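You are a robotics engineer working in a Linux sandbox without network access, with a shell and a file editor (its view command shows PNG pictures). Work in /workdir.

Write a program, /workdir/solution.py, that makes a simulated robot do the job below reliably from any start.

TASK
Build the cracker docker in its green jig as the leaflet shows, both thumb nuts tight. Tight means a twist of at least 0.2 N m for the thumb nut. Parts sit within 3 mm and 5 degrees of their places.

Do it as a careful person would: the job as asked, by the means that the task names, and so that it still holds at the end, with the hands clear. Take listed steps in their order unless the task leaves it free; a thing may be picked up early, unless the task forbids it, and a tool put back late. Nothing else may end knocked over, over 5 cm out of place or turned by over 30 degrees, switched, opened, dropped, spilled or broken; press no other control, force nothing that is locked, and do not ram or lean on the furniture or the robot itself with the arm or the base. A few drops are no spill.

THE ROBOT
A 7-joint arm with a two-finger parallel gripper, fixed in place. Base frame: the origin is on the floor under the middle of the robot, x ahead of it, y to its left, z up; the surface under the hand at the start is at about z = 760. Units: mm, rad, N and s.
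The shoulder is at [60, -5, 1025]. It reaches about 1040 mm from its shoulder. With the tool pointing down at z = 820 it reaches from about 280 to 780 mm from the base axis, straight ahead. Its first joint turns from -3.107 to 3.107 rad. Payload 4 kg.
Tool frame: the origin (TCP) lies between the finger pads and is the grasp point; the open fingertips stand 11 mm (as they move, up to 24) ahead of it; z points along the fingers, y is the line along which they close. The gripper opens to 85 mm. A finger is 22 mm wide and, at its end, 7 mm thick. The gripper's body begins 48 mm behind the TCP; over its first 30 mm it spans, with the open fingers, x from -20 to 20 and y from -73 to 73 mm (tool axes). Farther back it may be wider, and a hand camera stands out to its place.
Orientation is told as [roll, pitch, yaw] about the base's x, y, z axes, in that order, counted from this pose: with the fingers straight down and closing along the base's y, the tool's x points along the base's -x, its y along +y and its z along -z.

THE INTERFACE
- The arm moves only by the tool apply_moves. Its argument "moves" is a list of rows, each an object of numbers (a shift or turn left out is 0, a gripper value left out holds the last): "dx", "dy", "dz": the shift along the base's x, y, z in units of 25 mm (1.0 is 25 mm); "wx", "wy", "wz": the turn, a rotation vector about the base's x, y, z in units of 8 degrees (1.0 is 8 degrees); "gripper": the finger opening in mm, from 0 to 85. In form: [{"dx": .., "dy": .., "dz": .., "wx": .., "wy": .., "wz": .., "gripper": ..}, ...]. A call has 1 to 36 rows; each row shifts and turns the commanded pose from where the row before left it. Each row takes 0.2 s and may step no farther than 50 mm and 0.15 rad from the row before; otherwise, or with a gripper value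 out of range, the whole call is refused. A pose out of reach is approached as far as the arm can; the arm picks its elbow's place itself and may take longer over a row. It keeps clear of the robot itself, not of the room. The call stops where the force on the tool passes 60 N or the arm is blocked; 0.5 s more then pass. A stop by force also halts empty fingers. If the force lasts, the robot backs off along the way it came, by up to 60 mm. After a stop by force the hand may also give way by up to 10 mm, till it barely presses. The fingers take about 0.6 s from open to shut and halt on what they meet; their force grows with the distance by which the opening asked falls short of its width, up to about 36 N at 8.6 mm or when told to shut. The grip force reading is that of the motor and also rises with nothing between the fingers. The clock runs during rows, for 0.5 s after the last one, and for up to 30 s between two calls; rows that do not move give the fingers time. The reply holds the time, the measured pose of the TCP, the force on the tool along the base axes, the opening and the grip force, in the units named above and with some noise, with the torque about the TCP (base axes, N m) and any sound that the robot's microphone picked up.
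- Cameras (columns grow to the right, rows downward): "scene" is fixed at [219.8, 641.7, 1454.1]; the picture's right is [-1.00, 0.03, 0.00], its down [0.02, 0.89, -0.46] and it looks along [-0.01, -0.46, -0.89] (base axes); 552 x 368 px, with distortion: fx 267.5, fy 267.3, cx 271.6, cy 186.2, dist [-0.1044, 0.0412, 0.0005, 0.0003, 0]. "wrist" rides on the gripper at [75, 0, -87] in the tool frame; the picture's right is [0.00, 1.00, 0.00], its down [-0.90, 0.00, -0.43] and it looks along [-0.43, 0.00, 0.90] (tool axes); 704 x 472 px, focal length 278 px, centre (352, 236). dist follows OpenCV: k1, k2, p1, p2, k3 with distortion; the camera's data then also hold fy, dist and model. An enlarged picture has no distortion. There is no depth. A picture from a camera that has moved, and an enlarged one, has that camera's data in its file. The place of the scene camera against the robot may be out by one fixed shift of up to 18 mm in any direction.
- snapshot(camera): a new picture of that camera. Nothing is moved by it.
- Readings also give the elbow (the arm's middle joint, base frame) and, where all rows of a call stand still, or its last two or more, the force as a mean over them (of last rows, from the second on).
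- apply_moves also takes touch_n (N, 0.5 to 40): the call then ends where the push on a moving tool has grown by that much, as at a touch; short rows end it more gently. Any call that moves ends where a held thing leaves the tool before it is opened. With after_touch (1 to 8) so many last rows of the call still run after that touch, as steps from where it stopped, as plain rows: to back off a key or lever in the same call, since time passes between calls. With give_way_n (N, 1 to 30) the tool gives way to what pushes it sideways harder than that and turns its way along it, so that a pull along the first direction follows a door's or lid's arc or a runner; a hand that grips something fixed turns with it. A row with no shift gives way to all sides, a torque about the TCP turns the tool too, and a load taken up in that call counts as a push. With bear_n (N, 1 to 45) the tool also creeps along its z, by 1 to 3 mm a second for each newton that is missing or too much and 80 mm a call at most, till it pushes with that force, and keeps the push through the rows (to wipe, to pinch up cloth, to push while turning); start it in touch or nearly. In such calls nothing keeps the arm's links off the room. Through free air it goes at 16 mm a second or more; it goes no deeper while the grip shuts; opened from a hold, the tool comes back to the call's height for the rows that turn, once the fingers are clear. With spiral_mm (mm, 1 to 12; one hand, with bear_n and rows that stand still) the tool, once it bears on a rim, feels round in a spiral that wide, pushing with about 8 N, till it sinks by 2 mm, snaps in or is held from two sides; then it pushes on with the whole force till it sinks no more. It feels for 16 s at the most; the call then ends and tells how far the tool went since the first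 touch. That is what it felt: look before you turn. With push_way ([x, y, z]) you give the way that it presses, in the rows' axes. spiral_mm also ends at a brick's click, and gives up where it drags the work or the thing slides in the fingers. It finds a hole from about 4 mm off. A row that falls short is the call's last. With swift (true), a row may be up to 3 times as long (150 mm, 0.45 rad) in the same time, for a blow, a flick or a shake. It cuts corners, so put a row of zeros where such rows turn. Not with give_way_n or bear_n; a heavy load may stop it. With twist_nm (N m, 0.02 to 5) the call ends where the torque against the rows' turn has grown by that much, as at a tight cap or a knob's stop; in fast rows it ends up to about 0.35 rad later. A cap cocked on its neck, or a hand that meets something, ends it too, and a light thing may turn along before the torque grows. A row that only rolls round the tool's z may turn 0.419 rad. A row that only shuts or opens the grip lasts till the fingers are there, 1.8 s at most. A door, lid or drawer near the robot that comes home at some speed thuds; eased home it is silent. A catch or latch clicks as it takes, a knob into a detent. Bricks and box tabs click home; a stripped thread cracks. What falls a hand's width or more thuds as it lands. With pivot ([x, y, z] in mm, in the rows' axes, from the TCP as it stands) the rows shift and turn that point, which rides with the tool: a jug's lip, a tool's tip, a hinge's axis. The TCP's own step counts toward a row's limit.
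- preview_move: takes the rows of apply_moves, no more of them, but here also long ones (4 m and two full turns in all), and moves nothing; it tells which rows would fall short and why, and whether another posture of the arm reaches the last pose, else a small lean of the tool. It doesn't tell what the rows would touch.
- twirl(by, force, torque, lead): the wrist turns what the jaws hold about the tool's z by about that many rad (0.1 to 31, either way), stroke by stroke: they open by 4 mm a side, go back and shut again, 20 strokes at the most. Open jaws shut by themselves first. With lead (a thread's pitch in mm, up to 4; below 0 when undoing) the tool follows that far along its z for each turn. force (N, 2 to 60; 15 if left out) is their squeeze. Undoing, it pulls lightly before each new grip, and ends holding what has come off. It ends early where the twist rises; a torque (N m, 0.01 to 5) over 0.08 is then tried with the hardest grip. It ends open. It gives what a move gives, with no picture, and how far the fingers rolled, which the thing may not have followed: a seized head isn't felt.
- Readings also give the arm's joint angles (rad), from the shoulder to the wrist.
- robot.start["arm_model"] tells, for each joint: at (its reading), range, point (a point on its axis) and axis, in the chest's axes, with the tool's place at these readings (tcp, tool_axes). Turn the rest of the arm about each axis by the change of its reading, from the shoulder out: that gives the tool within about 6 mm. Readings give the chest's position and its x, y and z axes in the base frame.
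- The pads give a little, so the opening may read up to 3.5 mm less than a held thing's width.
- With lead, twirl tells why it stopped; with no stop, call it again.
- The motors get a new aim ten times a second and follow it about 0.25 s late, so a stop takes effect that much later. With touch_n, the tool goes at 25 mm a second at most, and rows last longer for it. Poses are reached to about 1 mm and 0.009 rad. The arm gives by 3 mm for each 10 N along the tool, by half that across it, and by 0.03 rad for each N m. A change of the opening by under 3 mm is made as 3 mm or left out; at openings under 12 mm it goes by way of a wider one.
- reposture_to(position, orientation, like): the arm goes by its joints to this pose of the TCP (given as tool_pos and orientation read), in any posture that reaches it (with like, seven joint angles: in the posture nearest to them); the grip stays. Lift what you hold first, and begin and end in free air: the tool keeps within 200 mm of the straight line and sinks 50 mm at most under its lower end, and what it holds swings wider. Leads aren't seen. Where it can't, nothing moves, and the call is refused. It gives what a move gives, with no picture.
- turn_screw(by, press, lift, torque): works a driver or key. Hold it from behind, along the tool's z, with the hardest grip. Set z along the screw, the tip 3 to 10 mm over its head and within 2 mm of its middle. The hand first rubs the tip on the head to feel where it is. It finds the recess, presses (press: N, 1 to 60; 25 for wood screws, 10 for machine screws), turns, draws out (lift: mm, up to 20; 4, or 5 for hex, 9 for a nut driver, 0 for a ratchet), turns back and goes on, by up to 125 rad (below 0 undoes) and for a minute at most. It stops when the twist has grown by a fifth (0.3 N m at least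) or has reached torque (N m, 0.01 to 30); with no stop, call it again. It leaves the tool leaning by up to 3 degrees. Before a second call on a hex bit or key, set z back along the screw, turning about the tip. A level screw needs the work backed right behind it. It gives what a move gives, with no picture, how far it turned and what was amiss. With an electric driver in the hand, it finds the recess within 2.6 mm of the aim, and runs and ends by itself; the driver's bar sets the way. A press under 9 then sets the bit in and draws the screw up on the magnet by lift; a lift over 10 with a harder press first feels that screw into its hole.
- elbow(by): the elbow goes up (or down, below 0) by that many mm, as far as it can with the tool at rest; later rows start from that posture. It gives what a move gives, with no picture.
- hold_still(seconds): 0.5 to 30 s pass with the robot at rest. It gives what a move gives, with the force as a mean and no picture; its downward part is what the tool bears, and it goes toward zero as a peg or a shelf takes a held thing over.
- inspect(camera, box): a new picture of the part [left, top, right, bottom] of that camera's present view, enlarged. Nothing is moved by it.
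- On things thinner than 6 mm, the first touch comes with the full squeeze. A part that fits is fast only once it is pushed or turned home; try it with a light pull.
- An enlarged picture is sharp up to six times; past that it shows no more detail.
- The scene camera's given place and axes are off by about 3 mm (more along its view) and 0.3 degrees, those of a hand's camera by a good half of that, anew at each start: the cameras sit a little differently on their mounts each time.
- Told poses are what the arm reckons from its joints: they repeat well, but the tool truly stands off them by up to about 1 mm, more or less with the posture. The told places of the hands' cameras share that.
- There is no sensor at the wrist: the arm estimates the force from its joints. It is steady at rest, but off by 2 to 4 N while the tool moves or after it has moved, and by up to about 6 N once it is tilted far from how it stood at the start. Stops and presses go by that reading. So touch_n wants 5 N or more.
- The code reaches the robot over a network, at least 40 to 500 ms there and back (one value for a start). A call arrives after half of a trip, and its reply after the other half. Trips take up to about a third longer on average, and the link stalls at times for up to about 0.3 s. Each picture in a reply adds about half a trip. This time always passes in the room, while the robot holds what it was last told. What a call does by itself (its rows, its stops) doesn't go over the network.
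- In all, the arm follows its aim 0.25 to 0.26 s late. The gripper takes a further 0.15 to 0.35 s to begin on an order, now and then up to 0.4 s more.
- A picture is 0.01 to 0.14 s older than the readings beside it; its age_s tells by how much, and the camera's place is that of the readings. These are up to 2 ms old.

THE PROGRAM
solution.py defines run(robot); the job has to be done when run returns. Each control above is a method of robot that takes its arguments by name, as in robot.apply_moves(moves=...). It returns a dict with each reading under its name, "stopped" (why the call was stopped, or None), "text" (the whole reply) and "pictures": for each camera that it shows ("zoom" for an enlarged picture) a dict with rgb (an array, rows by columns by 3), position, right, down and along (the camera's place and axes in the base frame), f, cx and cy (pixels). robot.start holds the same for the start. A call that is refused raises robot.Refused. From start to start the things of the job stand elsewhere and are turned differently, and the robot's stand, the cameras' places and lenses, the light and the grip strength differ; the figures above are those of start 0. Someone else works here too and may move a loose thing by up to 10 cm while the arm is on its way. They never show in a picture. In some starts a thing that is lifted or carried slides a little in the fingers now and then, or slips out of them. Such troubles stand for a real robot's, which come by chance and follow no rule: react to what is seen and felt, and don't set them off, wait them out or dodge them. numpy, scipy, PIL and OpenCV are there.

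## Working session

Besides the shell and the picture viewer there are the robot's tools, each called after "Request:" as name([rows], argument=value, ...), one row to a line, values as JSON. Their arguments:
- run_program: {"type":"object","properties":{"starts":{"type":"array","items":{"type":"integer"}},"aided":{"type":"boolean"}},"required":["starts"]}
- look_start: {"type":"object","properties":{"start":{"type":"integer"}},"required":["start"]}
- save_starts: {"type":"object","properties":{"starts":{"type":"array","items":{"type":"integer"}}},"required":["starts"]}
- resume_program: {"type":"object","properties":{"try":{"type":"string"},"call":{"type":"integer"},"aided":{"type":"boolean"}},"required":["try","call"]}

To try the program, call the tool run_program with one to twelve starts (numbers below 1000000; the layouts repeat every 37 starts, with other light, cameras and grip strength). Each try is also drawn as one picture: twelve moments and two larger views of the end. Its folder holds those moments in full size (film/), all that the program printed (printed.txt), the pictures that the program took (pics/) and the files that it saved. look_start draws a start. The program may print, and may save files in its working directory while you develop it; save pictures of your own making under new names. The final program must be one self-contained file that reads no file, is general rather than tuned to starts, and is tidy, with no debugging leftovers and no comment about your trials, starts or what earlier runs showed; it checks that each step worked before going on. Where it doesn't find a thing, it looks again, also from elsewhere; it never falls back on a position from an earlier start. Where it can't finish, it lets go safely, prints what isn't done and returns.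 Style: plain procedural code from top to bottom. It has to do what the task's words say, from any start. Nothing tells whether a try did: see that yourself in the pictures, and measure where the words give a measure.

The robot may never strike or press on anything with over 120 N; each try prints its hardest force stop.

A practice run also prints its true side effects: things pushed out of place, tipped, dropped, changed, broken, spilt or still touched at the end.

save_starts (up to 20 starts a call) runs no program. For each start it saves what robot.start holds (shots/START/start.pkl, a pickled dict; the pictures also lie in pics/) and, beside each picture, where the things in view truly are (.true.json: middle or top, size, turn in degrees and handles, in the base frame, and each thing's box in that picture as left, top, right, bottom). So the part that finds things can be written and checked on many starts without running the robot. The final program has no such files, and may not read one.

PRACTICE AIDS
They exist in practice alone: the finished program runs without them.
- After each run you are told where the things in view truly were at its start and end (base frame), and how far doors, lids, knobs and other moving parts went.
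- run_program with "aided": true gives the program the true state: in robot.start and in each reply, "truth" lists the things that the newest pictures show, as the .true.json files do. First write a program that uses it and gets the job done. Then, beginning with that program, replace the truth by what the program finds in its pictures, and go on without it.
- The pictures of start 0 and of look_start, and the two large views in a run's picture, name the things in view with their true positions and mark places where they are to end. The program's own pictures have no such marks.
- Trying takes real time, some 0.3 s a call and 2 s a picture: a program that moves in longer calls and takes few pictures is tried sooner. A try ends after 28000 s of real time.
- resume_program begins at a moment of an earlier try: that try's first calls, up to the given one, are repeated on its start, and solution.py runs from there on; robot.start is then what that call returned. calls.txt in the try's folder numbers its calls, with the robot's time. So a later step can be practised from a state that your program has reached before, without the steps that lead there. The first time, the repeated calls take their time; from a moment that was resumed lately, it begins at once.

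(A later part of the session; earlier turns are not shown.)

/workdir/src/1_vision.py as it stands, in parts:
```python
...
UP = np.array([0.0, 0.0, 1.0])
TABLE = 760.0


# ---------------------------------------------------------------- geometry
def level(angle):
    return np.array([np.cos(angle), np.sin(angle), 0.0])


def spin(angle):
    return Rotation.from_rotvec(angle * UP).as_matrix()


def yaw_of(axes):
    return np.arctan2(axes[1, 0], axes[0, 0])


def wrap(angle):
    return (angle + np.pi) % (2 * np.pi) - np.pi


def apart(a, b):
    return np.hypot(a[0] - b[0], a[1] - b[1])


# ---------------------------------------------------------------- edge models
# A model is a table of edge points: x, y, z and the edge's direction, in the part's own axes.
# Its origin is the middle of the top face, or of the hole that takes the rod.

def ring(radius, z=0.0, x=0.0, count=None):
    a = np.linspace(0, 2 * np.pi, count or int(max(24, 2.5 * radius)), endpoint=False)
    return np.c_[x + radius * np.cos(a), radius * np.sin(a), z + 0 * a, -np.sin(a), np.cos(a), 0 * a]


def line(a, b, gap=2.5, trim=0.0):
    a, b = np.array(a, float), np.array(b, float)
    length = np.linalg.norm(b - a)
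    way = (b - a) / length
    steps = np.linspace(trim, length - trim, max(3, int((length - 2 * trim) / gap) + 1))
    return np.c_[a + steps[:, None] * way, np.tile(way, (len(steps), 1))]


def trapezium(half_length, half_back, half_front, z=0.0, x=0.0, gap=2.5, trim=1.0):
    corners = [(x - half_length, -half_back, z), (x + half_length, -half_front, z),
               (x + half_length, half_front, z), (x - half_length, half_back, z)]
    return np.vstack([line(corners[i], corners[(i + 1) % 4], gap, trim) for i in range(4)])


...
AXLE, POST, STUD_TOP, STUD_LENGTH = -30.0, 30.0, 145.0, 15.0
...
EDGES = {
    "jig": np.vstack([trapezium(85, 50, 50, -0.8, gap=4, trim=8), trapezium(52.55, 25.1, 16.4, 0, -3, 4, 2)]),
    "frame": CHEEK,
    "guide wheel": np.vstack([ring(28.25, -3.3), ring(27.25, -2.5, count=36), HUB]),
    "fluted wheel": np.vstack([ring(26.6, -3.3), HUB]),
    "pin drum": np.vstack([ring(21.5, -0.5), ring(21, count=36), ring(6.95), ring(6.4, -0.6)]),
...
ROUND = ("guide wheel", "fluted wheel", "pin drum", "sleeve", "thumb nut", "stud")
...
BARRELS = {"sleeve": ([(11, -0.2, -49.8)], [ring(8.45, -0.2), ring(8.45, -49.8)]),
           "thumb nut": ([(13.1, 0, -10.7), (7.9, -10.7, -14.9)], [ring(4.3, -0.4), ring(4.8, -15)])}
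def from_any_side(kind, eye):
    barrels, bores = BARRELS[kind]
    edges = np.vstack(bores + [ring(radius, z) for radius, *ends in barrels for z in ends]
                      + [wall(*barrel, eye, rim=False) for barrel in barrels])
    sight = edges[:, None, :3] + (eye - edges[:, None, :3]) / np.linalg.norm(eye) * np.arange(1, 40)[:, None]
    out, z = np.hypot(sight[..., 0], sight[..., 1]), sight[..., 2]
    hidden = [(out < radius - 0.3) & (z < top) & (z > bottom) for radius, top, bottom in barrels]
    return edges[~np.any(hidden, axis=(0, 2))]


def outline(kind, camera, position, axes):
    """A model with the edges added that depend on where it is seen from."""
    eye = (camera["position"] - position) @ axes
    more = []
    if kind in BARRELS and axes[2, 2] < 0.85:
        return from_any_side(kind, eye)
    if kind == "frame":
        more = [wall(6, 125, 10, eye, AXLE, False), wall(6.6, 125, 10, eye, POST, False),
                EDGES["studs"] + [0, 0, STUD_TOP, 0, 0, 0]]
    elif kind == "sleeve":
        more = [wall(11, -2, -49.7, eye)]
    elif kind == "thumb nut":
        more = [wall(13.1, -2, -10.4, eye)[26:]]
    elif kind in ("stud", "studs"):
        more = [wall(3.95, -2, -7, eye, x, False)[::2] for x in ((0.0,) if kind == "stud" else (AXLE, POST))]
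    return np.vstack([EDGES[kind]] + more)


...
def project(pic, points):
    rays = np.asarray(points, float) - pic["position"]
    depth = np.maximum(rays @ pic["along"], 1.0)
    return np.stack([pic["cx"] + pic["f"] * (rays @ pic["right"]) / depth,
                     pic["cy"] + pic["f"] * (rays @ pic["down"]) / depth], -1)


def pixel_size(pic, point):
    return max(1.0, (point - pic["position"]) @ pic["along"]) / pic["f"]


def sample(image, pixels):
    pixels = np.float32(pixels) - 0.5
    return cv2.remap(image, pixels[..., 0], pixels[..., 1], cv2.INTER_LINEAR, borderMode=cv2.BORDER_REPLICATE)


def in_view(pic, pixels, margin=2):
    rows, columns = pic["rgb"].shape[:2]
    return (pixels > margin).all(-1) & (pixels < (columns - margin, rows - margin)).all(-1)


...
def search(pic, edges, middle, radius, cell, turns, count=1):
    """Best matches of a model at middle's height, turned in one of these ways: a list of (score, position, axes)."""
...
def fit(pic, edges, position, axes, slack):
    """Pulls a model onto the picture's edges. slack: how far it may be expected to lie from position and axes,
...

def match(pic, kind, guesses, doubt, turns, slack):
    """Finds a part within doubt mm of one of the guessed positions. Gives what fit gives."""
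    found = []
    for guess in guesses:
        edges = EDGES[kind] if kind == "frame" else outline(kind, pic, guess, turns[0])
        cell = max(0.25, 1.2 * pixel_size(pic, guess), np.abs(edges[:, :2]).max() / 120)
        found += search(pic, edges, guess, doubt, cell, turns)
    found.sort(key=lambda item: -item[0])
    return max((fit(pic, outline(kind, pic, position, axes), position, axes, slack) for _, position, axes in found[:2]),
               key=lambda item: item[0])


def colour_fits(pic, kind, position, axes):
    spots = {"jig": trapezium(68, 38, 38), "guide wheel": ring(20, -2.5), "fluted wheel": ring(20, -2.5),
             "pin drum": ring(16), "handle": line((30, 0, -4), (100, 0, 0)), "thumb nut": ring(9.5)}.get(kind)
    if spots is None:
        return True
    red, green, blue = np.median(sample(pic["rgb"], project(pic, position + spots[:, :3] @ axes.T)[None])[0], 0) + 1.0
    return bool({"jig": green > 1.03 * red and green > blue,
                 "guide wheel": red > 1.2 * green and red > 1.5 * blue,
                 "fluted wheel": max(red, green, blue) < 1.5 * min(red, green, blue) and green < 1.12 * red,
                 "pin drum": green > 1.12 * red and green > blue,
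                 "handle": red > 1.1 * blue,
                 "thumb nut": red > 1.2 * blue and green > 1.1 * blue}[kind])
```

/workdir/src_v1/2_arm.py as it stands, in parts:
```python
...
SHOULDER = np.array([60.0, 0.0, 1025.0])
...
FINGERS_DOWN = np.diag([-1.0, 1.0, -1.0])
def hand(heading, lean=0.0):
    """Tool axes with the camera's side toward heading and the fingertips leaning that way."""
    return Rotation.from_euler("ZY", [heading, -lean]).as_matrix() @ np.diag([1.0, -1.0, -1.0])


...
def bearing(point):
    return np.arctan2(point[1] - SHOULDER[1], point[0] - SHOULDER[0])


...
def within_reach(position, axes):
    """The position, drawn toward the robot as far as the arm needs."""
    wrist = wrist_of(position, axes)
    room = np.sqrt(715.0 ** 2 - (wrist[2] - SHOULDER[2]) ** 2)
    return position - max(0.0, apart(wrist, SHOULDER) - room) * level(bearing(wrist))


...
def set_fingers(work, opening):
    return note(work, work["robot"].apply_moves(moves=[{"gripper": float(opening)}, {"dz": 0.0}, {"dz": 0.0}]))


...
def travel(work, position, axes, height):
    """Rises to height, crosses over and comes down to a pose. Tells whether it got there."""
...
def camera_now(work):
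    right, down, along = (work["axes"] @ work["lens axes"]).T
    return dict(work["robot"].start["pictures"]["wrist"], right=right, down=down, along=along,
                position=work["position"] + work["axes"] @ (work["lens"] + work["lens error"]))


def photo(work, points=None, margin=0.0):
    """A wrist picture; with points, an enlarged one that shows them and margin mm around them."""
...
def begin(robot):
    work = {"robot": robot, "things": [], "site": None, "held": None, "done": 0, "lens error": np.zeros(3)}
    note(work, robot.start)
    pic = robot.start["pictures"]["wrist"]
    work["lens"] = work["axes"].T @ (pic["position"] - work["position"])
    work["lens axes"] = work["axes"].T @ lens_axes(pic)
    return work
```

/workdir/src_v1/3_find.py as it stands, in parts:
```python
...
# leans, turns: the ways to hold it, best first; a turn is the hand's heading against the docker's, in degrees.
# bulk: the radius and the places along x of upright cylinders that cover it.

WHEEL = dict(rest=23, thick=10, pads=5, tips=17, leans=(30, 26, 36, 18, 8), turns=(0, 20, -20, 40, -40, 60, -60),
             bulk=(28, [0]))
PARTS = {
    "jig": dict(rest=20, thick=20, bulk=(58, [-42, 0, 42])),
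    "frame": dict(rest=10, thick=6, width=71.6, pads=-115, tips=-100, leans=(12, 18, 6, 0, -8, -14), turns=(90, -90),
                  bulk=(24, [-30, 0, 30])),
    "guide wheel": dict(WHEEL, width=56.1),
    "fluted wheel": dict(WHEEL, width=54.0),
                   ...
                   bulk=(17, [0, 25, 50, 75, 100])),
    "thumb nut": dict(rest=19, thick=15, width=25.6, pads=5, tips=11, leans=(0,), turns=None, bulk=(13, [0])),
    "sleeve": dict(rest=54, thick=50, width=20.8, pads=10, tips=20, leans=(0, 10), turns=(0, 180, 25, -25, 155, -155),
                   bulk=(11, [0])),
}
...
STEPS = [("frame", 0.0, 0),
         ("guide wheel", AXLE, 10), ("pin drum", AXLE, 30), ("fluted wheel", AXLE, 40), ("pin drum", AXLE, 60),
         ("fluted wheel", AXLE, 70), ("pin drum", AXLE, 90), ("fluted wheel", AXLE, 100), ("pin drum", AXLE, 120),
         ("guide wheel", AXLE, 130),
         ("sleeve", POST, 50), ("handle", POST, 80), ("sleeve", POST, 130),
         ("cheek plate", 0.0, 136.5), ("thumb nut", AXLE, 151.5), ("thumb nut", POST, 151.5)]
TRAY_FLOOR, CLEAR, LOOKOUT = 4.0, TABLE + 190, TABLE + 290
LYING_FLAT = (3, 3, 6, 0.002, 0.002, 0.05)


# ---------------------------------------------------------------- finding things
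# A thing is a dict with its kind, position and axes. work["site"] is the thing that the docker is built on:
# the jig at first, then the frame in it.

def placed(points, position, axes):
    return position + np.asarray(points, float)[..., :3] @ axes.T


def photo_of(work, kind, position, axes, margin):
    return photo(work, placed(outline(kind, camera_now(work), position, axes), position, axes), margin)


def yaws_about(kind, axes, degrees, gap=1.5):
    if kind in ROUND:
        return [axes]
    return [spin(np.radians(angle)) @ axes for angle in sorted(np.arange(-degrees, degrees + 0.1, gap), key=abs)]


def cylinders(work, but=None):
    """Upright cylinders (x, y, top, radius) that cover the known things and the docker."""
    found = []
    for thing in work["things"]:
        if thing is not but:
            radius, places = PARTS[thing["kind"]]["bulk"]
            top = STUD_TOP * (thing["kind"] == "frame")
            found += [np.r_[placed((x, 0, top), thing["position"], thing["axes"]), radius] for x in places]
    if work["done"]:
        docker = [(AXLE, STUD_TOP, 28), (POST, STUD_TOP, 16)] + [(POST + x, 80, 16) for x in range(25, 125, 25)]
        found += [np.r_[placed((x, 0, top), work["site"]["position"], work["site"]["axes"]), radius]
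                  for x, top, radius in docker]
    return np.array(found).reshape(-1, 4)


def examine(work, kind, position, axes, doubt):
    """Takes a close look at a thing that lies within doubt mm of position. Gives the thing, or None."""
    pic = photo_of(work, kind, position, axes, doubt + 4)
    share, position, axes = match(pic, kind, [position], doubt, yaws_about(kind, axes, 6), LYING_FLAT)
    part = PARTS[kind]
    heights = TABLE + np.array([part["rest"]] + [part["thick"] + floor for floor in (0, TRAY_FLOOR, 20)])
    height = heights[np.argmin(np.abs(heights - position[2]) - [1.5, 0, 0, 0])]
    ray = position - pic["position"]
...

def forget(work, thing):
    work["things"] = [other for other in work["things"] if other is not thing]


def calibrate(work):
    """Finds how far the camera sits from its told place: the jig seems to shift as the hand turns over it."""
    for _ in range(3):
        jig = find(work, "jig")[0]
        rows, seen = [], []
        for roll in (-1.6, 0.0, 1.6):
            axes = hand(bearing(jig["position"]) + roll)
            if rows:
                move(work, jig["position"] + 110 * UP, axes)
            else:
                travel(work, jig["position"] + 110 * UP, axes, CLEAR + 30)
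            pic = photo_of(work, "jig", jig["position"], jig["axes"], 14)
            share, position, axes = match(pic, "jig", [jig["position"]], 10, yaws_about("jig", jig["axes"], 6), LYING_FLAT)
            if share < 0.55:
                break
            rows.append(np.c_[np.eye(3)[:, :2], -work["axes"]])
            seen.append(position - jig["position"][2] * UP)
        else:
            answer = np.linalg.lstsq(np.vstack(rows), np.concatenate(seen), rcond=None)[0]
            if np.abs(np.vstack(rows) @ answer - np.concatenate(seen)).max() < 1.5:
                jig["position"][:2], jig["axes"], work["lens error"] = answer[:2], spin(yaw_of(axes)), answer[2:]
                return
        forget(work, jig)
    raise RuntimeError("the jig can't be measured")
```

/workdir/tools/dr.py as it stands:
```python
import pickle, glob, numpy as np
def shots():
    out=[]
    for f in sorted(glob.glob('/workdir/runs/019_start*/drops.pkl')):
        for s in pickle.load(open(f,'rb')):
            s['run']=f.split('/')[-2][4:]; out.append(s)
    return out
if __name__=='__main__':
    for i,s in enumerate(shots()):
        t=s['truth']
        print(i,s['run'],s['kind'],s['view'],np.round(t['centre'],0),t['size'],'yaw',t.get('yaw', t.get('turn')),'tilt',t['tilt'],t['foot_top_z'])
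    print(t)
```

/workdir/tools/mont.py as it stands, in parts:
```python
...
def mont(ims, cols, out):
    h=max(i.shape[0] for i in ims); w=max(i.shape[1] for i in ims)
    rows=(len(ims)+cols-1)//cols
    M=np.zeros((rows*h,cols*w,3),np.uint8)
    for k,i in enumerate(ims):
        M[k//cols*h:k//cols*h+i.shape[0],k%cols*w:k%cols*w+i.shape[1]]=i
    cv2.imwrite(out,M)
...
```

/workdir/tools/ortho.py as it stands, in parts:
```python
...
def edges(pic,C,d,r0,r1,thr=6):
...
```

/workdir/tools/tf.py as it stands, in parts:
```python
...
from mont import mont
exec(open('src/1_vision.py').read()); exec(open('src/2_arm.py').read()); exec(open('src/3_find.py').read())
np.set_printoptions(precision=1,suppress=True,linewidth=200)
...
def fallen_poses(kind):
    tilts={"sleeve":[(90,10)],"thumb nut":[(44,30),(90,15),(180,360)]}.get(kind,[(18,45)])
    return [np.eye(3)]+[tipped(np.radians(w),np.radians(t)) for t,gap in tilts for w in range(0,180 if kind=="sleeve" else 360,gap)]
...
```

```bash
cd /workdir && cat > tools/tw.py <<'EOF'
import sys
exec(open('tools/tf.py').read().split("if __name__")[0])
def cands(wide,kind,tile=110,n=2):
    h=PARTS[kind]['thick']/2; z=TABLE+15
    middle=wide["position"]+wide["along"]*(z-wide["position"][2])/wide["along"][2]
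    cell=pixel_size(wide,middle)*0.9
    found=[]
    for dx in range(-n,n+1):
        for dy in range(-n,n+1):
            m=middle+tile*np.array([dx,dy,0])
            if not in_view(wide,project(wide,m),-30): continue
            for A in fallen_poses(kind):
                e=outline(kind,wide,m+h*A[:,2],A)+[0,0,h,0,0,0]
                found+=search(wide,e,m,tile/2,cell,[A],2)
    found.sort(key=lambda r:-r[0]); keep=[]
    for r in found:
        if all(apart(r[1],k[1])>12 for k in keep): keep.append(r)
        if len(keep)>30: break
    return keep
S=shots()
for i,s in enumerate(S):
    if s['view']!='wide' or s['kind'] not in ROUND or s['truth']['tilt']<3: continue
    t0=time.time(); k=cands(s['pic'],s['kind']); c=np.array(s['truth']['centre'])
    r=[(j,round(x[0],2),round(apart(x[1],c),1)) for j,x in enumerate(k) if apart(x[1],c)<12]
    print(i,s['kind'],s['truth']['tilt'],r,np.round([x[0] for x in k[:8]],2)*100,'%.1fs'%(time.time()-t0))
EOF
python tools/tw.py
```

```text
3 sleeve 90 [(11, 0.5, np.float64(0.5))] [61. 57. 55. 54. 53. 52. 51. 51.] 4.5s
10 guide wheel 20 [(2, 0.73, np.float64(3.0))] [76. 76. 73. 39. 36. 34. 34. 29.] 2.1s
20 sleeve 90 [(17, 0.45, np.float64(1.9))] [64. 58. 57. 54. 53. 52. 51. 51.] 4.6s
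24 sleeve 90 [(10, 0.49, np.float64(0.7))] [55. 55. 54. 53. 52. 52. 51. 51.] 4.5s
30 guide wheel 157 [(1, 0.73, np.float64(2.0))] [77. 73. 73. 36. 32. 32. 31. 30.] 2.1s
35 fluted wheel 180 [(0, 0.67, np.float64(3.0))] [67. 67. 39. 36. 36. 34. 33. 33.] 2.1s
47 thumb nut 90 [(2, 0.57, np.float64(4.8))] [90. 72. 57. 53. 52. 48. 47. 45.] 7.8s
52 thumb nut 90 [(1, 0.58, np.float64(2.3))] [90. 58. 56. 56. 55. 52. 51. 51.] 7.6s
61 guide wheel 28 [(1, 0.68, np.float64(0.6))] [73. 68. 67. 66. 39. 36. 32. 30.] 2.0s
66 fluted wheel 10 [(0, 0.71, np.float64(0.5))] [71. 70. 39. 38. 38. 35. 35. 31.] 1.9s
80 sleeve 90 [(15, 0.46, np.float64(1.7))] [59. 56. 54. 53. 53. 53. 52. 51.] 4.5s
84 sleeve 90 [(23, 0.43, np.float64(2.1))] [58. 55. 55. 54. 50. 50. 49. 49.] 4.3s
91 guide wheel 18 [(0, 0.78, np.float64(0.2))] [78. 69. 61. 57. 38. 37. 36. 33.] 2.0s
96 fluted wheel 19 [(0, 0.7, np.float64(0.8))] [70. 70. 39. 37. 36. 34. 33. 33.] 2.0s
109 thumb nut 44 [(1, 0.69, np.float64(0.2))] [90. 69. 67. 62. 50. 46. 44. 44.] 7.3s
114 sleeve 90 [(0, 0.64, np.float64(1.6))] [64. 56. 51. 51. 51. 50. 50. 49.] 4.3s
119 sleeve 75 [(12, 0.48, np.float64(1.0))] [56. 56. 51. 51. 51. 50. 50. 50.] 4.2s
126 fluted wheel 21 [(1, 0.7, np.float64(1.6))] [71. 70. 38. 36. 36. 34. 34. 32.] 1.9s
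140 sleeve 90 [] [92. 58. 56. 56. 54. 53. 50. 50.] 4.4s
147 guide wheel 24 [(2, 0.71, np.float64(0.2))] [78. 75. 71. 37. 34. 33. 33. 30.] 2.0s
152 fluted wheel 11 [(0, 0.74, np.float64(0.4))] [74. 72. 36. 36. 36. 34. 32. 31.] 1.9s
```

```bash
cd /workdir && python - <<'EOF'
p='src/1_vision.py'; s=open(p).read()
s=s.replace('''    return edges[~np.any(hidden, axis=(0, 2))]
''','''    end_on = np.abs(edges[:, 3:] @ eye) > 0.85 * np.linalg.norm(eye)
    return edges[~np.any(hidden, axis=(0, 2)) & ~end_on]
''')
open(p,'w').write(s)
EOF
sed -i 's/"sleeve":\[(90,10)\]/"sleeve":[(90,6)]/' tools/tf.py
sed -i "s/or s\['truth'\]\['tilt'\]<3/or s['truth']['tilt']<3 or 'wheel' in s['kind']/" tools/tw.py; python tools/tw.py
cat >> tools/tw.py <<'EOF'
    if i in (3,84,140,20):
        im=np.ascontiguousarray(s['pic']['rgb'][:,:,::-1]); h=PARTS[s['kind']]['thick']/2
        for j,(sc,m,A) in enumerate(k[:14]):
            p=m+h*A[:,2]
            for u,v in project(s['pic'],placed(outline(s['kind'],s['pic'],p,A),p,A))-.5: cv2.circle(im,(int(u*8),int(v*8)),5,(255,0,255),-1,cv2.LINE_AA,3)
        globals().setdefault('ims',[]).append(im)
mont(ims,2,'/tmp/a.png')
EOF
sed -i "s/or 'wheel' in s\['kind'\]/or i not in (3,84,140,20)/" tools/tw.py; python tools/tw.py >/dev/null
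```

```text
3 sleeve 90 [(0, 0.68, np.float64(1.2))] [68. 66. 61. 59. 58. 57. 57. 56.] 6.6s
20 sleeve 90 [(2, 0.63, np.float64(1.9)), (23, 0.46, np.float64(11.8))] [64. 64. 63. 59. 58. 57. 57. 57.] 6.8s
24 sleeve 90 [(1, 0.67, np.float64(1.6))] [67. 67. 64. 62. 60. 57. 55. 55.] 7.0s
47 thumb nut 90 [(2, 0.57, np.float64(4.8))] [90. 66. 57. 54. 52. 45. 42. 42.] 6.9s
52 thumb nut 90 [(1, 0.58, np.float64(2.3))] [90. 58. 56. 56. 55. 54. 51. 49.] 7.0s
80 sleeve 90 [(1, 0.62, np.float64(1.7))] [68. 62. 62. 61. 59. 57. 57. 56.] 6.7s
84 sleeve 90 [(2, 0.61, np.float64(1.4))] [68. 67. 61. 61. 58. 57. 55. 53.] 6.6s
109 thumb nut 44 [(1, 0.69, np.float64(0.2))] [90. 69. 61. 53. 51. 50. 41. 41.] 7.0s
114 sleeve 90 [(0, 0.76, np.float64(1.6))] [76. 59. 57. 57. 56. 56. 54. 53.] 6.6s
119 sleeve 75 [(4, 0.55, np.float64(1.0))] [60. 56. 56. 56. 55. 55. 54. 54.] 6.6s
140 sleeve 90 [(2, 0.62, np.float64(0.9))] [92. 63. 62. 58. 58. 56. 56. 56.] 6.4s
```

View /tmp/a.png

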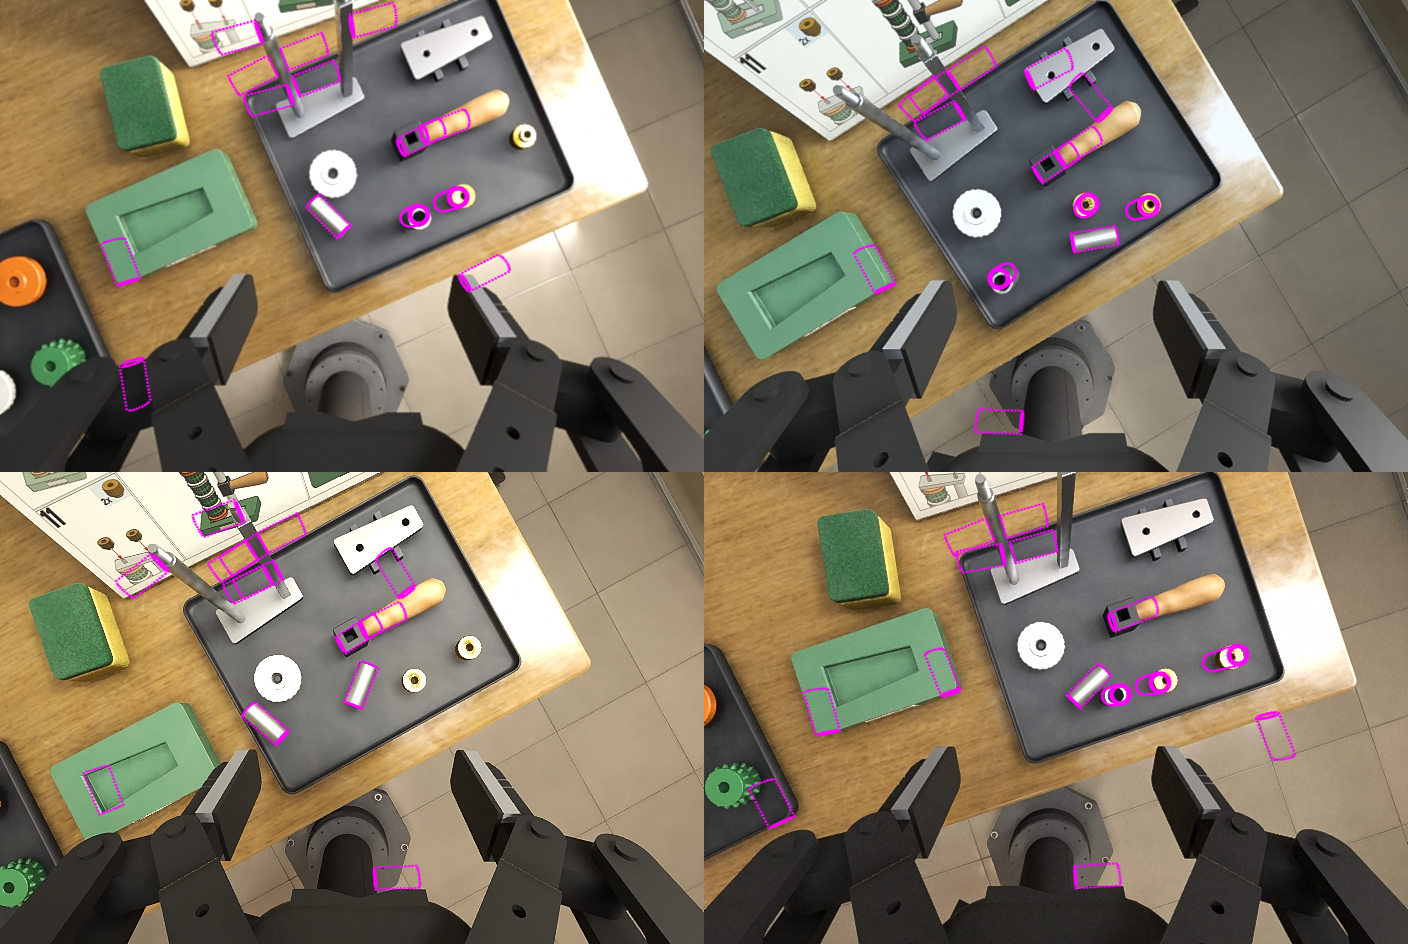

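```bash
cd /workdir && python - <<'EOF'
def sub(p, pairs):
    s=open(p).read()
    for a,b in pairs:
        assert s.count(a)==1,(p,a,s.count(a))
        s=s.replace(a,b)
    open(p,'w').write(s)

sub('src/1_vision.py',[
('''def wrap(angle):''','''def tilt_of(axes):
    return np.arccos(np.clip(axes[2, 2], -1, 1))


def wrap(angle):'''),
('''    if kind in BARRELS and axes[2, 2] < 0.85:''','''    if kind in BARRELS and tilt_of(axes) > TOPPLED:'''),
('''TABLE = 760.0
''','''TABLE = 760.0
TOPPLED = 0.6  # a part tilted by more has to be stood up before it is used
'''),
('''    spots = {"jig": trapezium(68, 38, 38), "guide wheel": ring(20, -2.5), "fluted wheel": ring(20, -2.5),
             "pin drum": ring(16), "handle": line((30, 0, -4), (100, 0, 0)), "thumb nut": ring(9.5)}.get(kind)
    if spots is None:
        return True
    red, green, blue = np.median(sample(pic["rgb"], project(pic, position + spots[:, :3] @ axes.T)[None])[0], 0) + 1.0
    return bool({"jig": green > 1.03 * red and green > blue,
                 "guide wheel": red > 1.2 * green and red > 1.5 * blue,
                 "fluted wheel": max(red, green, blue) < 1.5 * min(red, green, blue) and green < 1.12 * red,
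                 "pin drum": green > 1.12 * red and green > blue,
                 "handle": red > 1.1 * blue,
''','''    spots = {"jig": trapezium(68, 38, 38), "guide wheel": ring(20, -2.5), "fluted wheel": ring(20, -2.5),
             "pin drum": ring(16), "handle": line((30, 0, -4), (100, 0, 0)), "thumb nut": ring(9.3, -2),
             "sleeve": line((0, 0, -5), (0, 0, -45))}.get(kind)
    if spots is None:
        return True
    red, green, blue = np.median(sample(pic["rgb"], project(pic, placed(spots, position, axes))[None])[0], 0) + 1.0
    grey = max(red, green, blue) < 1.5 * min(red, green, blue) and green < 1.12 * red
    return bool({"jig": green > 1.03 * red and green > blue,
                 "guide wheel": red > 1.2 * green and red > 1.5 * blue,
                 "fluted wheel": grey,
                 "pin drum": green > 1.12 * red and green > blue,
                 "handle": red > 1.1 * blue,
                 "sleeve": grey or tilt_of(axes) < TOPPLED,
'''),
('''    return np.hypot(a[0] - b[0], a[1] - b[1])
''','''    return np.hypot(a[0] - b[0], a[1] - b[1])


def placed(points, position, axes):
    return position + np.asarray(points, float)[..., :3] @ axes.T
'''),
('''    found.sort(key=lambda item: -item[0])
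    return max((fit(pic, outline(kind, pic, position, axes), position, axes, slack) for _, position, axes in found[:2]),
               key=lambda item: item[0])
''','''    return best_fit(pic, kind, found, 2, slack)
'''),
('''def match(pic''','''def best_fit(pic, kind, found, count, slack):
    """Fits a part's outline to the best count of these matches, and gives the best fit."""
    fits = [fit(pic, outline(kind, pic, position, axes), position, axes, slack)
            for _, position, axes in sorted(found, key=lambda item: -item[0])[:count]]
    return max(fits, key=lambda item: item[0])


def match(pic'''),
])
sub('src/2_arm.py',[
('''    work = {"robot": robot, "things": [], "site": None, "held": None, "done": 0, "lens error": np.zeros(3)}
''','''    work = {"robot": robot, "things": [], "fallen": set(), "spots": [], "snags": [], "site": None, "held": None,
            "done": 0, "lens error": np.zeros(3)}
''')])

s=open('src/3_find.py').read()
head=s[:s.index('# ---------------------------------------------------------------- finding things')]
tail=s[s.index('def forget(work, thing):'):]
head=head.replace('''# bulk: the radius and the places along x of upright cylinders that cover it.
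''','''# bulk: the radius and the places along x of upright cylinders that cover it.
# falls: the tilts at which it may come to rest after a fall, each with the step for its direction, in degrees.
''').replace('''             bulk=(28, [0]))''','''             bulk=(28, [0]), falls=((14, 60), (27, 40)))''').replace(
'''turns=None, bulk=(13, [0])),''','''turns=None, bulk=(13, [0]),
                      falls=((44, 30), (90, 15), (180, 360))),''').replace(
'''                   bulk=(11, [0])),''','''                   bulk=(11, [0]), falls=((85, 7),)),''').replace(
'''LYING_FLAT = (3, 3, 6, 0.002, 0.002, 0.05)
''','''LYING_FLAT, LYING_ANYHOW = (3, 3, 6, 0.002, 0.002, 0.05), (4, 4, 8, 0.25, 0.25, 0.05)
''')
mid='''# ---------------------------------------------------------------- finding things
# A thing is a dict with its kind, position and axes. work["site"] is the thing that the docker is built on:
# the jig at first, then the frame in it. work["fallen"] holds the kinds that may no longer lie flat.

def photo_of(work, kind, position, axes, margin):
    return photo(work, placed(outline(kind, camera_now(work), position, axes), position, axes), margin)


def yaws_about(kind, axes, degrees, gap=1.5):
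    if kind in ROUND:
        return [axes]
    return [spin(np.radians(angle)) @ axes for angle in sorted(np.arange(-degrees, degrees + 0.1, gap), key=abs)]


def centre_of(kind, position, axes):
    return position - PARTS[kind]["thick"] / 2 * axes[:, 2]


def cylinders(work, but=None):
    """Upright cylinders (x, y, top, radius) that cover the known things and the docker."""
    found = []
    for thing in work["things"]:
        if thing is not but:
            kind, position, axes = thing["kind"], thing["position"], thing["axes"]
            radius, places = PARTS[kind]["bulk"]
            top = position[2] + STUD_TOP * (kind == "frame") + radius * min(tilt_of(axes), 1)
            found += [np.r_[placed((x, 0, 0), centre_of(kind, position, axes), axes)[:2], top, radius] for x in places]
    if work["done"]:
        docker = [(AXLE, STUD_TOP, 28), (POST, STUD_TOP, 16)] + [(POST + x, 80, 16) for x in range(25, 125, 25)]
        found += [np.r_[placed((x, 0, top), work["site"]["position"], work["site"]["axes"]), radius]
                  for x, top, radius in docker]
    return np.array(found).reshape(-1, 4)


def fallen_poses(kind, spot):
    """The positions and axes in which a round part may lie on a tray with its middle over spot."""
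    part, poses = PARTS[kind], []
    for tilt, gap in np.radians(((0, 360),) + part["falls"]):
        height = TABLE + TRAY_FLOOR + (part["thick"] * abs(np.cos(tilt)) + part["width"] * np.sin(tilt)) / 2
        for way in np.arange(0, 6.28, gap):
            axes = Rotation.from_rotvec(tilt * level(way)).as_matrix()
            poses.append((np.r_[spot[:2], height] + part["thick"] / 2 * axes[:, 2], axes))
    return poses


def is_credible(pic, kind, share, position, axes):
    return (share > {"cheek plate": 0.75, "frame": 0.64}.get(kind, 0.6) and colour_fits(pic, kind, position, axes)
            and TABLE - 3 < centre_of(kind, position, axes)[2] < TABLE + 55)


def seen_flat(pic, kind, position, axes, doubt):
    """The thing that lies flat within doubt mm of position, on its rest, a tray, the table or the jig; or None."""
    share, position, axes = match(pic, kind, [position], doubt, yaws_about(kind, axes, 6), LYING_FLAT)
    part = PARTS[kind]
    heights = TABLE + np.array([part["rest"]] + [part["thick"] + floor for floor in (0, TRAY_FLOOR, 20)])
    height = heights[np.argmin(np.abs(heights - position[2]) - [1.5, 0, 0, 0])]
    ray = position - pic["position"]
    if abs(height - position[2]) > 0.03 * abs(ray[2]) or not is_credible(pic, kind, share, position, axes):
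        return None
    if kind == "thumb nut" and best_fit(pic, kind, [(0, position - 10.7 * UP, FINGERS_DOWN)], 1, LYING_FLAT)[0] > 0.68:
        return None  # it is upside down
    return dict(kind=kind, position=position + ray * (height - position[2]) / ray[2], axes=spin(yaw_of(axes)))


def examine(work, kind, poses, doubt):
    """Takes a close look at a thing that lies within doubt mm of one of these poses. Gives the thing, or None."""
    pic = photo_of(work, kind, *poses[0], doubt + 4)
    if kind not in work["fallen"]:
        return seen_flat(pic, kind, *poses[0], doubt)
    found = [match(pic, kind, [position], doubt, yaws_about(kind, axes, 6), LYING_ANYHOW) for position, axes in poses]
    share, position, axes = best_fit(pic, kind, found, 6, LYING_ANYHOW)
    flat = seen_flat(pic, kind, position, spin(yaw_of(axes)), 3) if tilt_of(axes) < 0.09 else None
    if flat or not is_credible(pic, kind, share, position, axes):
        return flat
    return dict(kind=kind, position=position, axes=axes)


def lacking(work, kind):
    wanted = 1 if kind == "jig" else sum(step[0] == kind for step in STEPS[work["done"]:])
    return wanted - sum(thing["kind"] == kind for thing in work["things"])


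def sightings(wide, kind, anyhow):
    """Where a wide picture may show a thing, best first: a list of (score, position, axes)."""
    height = TABLE + PARTS[kind]["rest"]
    middle = wide["position"] + wide["along"] * (height - wide["position"][2]) / wide["along"][2]
    size = pixel_size(wide, middle)
    if not anyhow:
        return search(wide, EDGES[kind], middle, 290 * size, size * (0.9 if kind in ROUND else 1.5),
                      yaws_about(kind, np.eye(3), 177.5, 5), 16)
    tiles = [middle + (x, y, 0) for x in range(-220, 221, 110) for y in range(-220, 221, 110)]
    found = [sighting for tile in tiles if in_view(wide, project(wide, tile), -30)
             for position, axes in fallen_poses(kind, tile)
             for sighting in search(wide, outline(kind, wide, position, axes), position, 55, size, [axes], 2)]
    return sorted(found, key=lambda item: -item[0])


def scan(work, kinds):
    """Adds the things of these kinds that the camera now sees, as far as they are lacking."""
    wide = photo(work)
    for kind in [kind for kind in kinds if lacking(work, kind) > 0]:
        anyhow, tried = kind in work["fallen"] and kind in ROUND, []
        for score, position, axes in sightings(wide, kind, anyhow):
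            if score < 0.45 or lacking(work, kind) <= 0 or len(tried) >= 16:
                break
            centre = centre_of(kind, position, axes)
            free = all(apart(centre, other) > other[3] + 5 for other in [*cylinders(work), *tried] if other[3] < 50)
            if free and 250 < apart(centre, SHOULDER) < 900 and colour_fits(wide, kind, position, axes):
                tried.append(np.r_[centre, 4])
                thing = examine(work, kind, [(position, axes)] + (fallen_poses(kind, centre) if anyhow else []), 8)
                work["things"] += [thing] if thing else []


def survey(work, kinds):
    """Looks over the table from one place after another till no thing of these kinds is lacking."""
    set_fingers(work, 85)
    views = [(75, 500), (40, 500), (5, 500), (-25, 450), (15, 380), (50, 380), (100, 450), (70, 600), (40, 590)]
    for degrees, distance in views:
        if all(lacking(work, kind) <= 0 for kind in kinds):
            return
        way = np.radians(degrees)
        travel(work, np.r_[(SHOULDER + distance * level(way))[:2], LOOKOUT], hand(way, 0.44), LOOKOUT - 40)
        scan(work, kinds)


def look_around(work, kind):
    """Rises and looks for a part near where the hand is; one that has left the fingers may lie anyhow."""
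    if work["held"]:
        work["fallen"].add(kind)
        work["held"] = None
    way = bearing(work["position"])
    position, axes = np.r_[(work["position"] - 30 * level(way))[:2], LOOKOUT - 60], hand(way, 0.44)
    travel(work, within_reach(position, axes), axes, CLEAR + 20)
    set_fingers(work, 85)
    scan(work, [kind])


def find(work, kind):
    """The known things of a kind; it looks for them where none is known."""
    for surveys in range(3):
        things = [thing for thing in work["things"] if thing["kind"] == kind]
        if things:
            return things
        if surveys == 1 and kind != "jig":
            work["fallen"].add(kind)
        if surveys < 2:
            survey(work, [kind])
    raise RuntimeError(f"no {kind} is to be seen")


'''
tail=tail.replace('''            share, position, axes = match(pic, "jig", [jig["position"]], 10, yaws_about("jig", jig["axes"], 6), LYING_FLAT)
''','''            turns = yaws_about("jig", jig["axes"], 6)
            share, position, axes = match(pic, "jig", [jig["position"]], 10, turns, LYING_FLAT)
''')
open('src/3_find.py','w').write(head+mid+tail)
EOF
```

```text
(no output)
```

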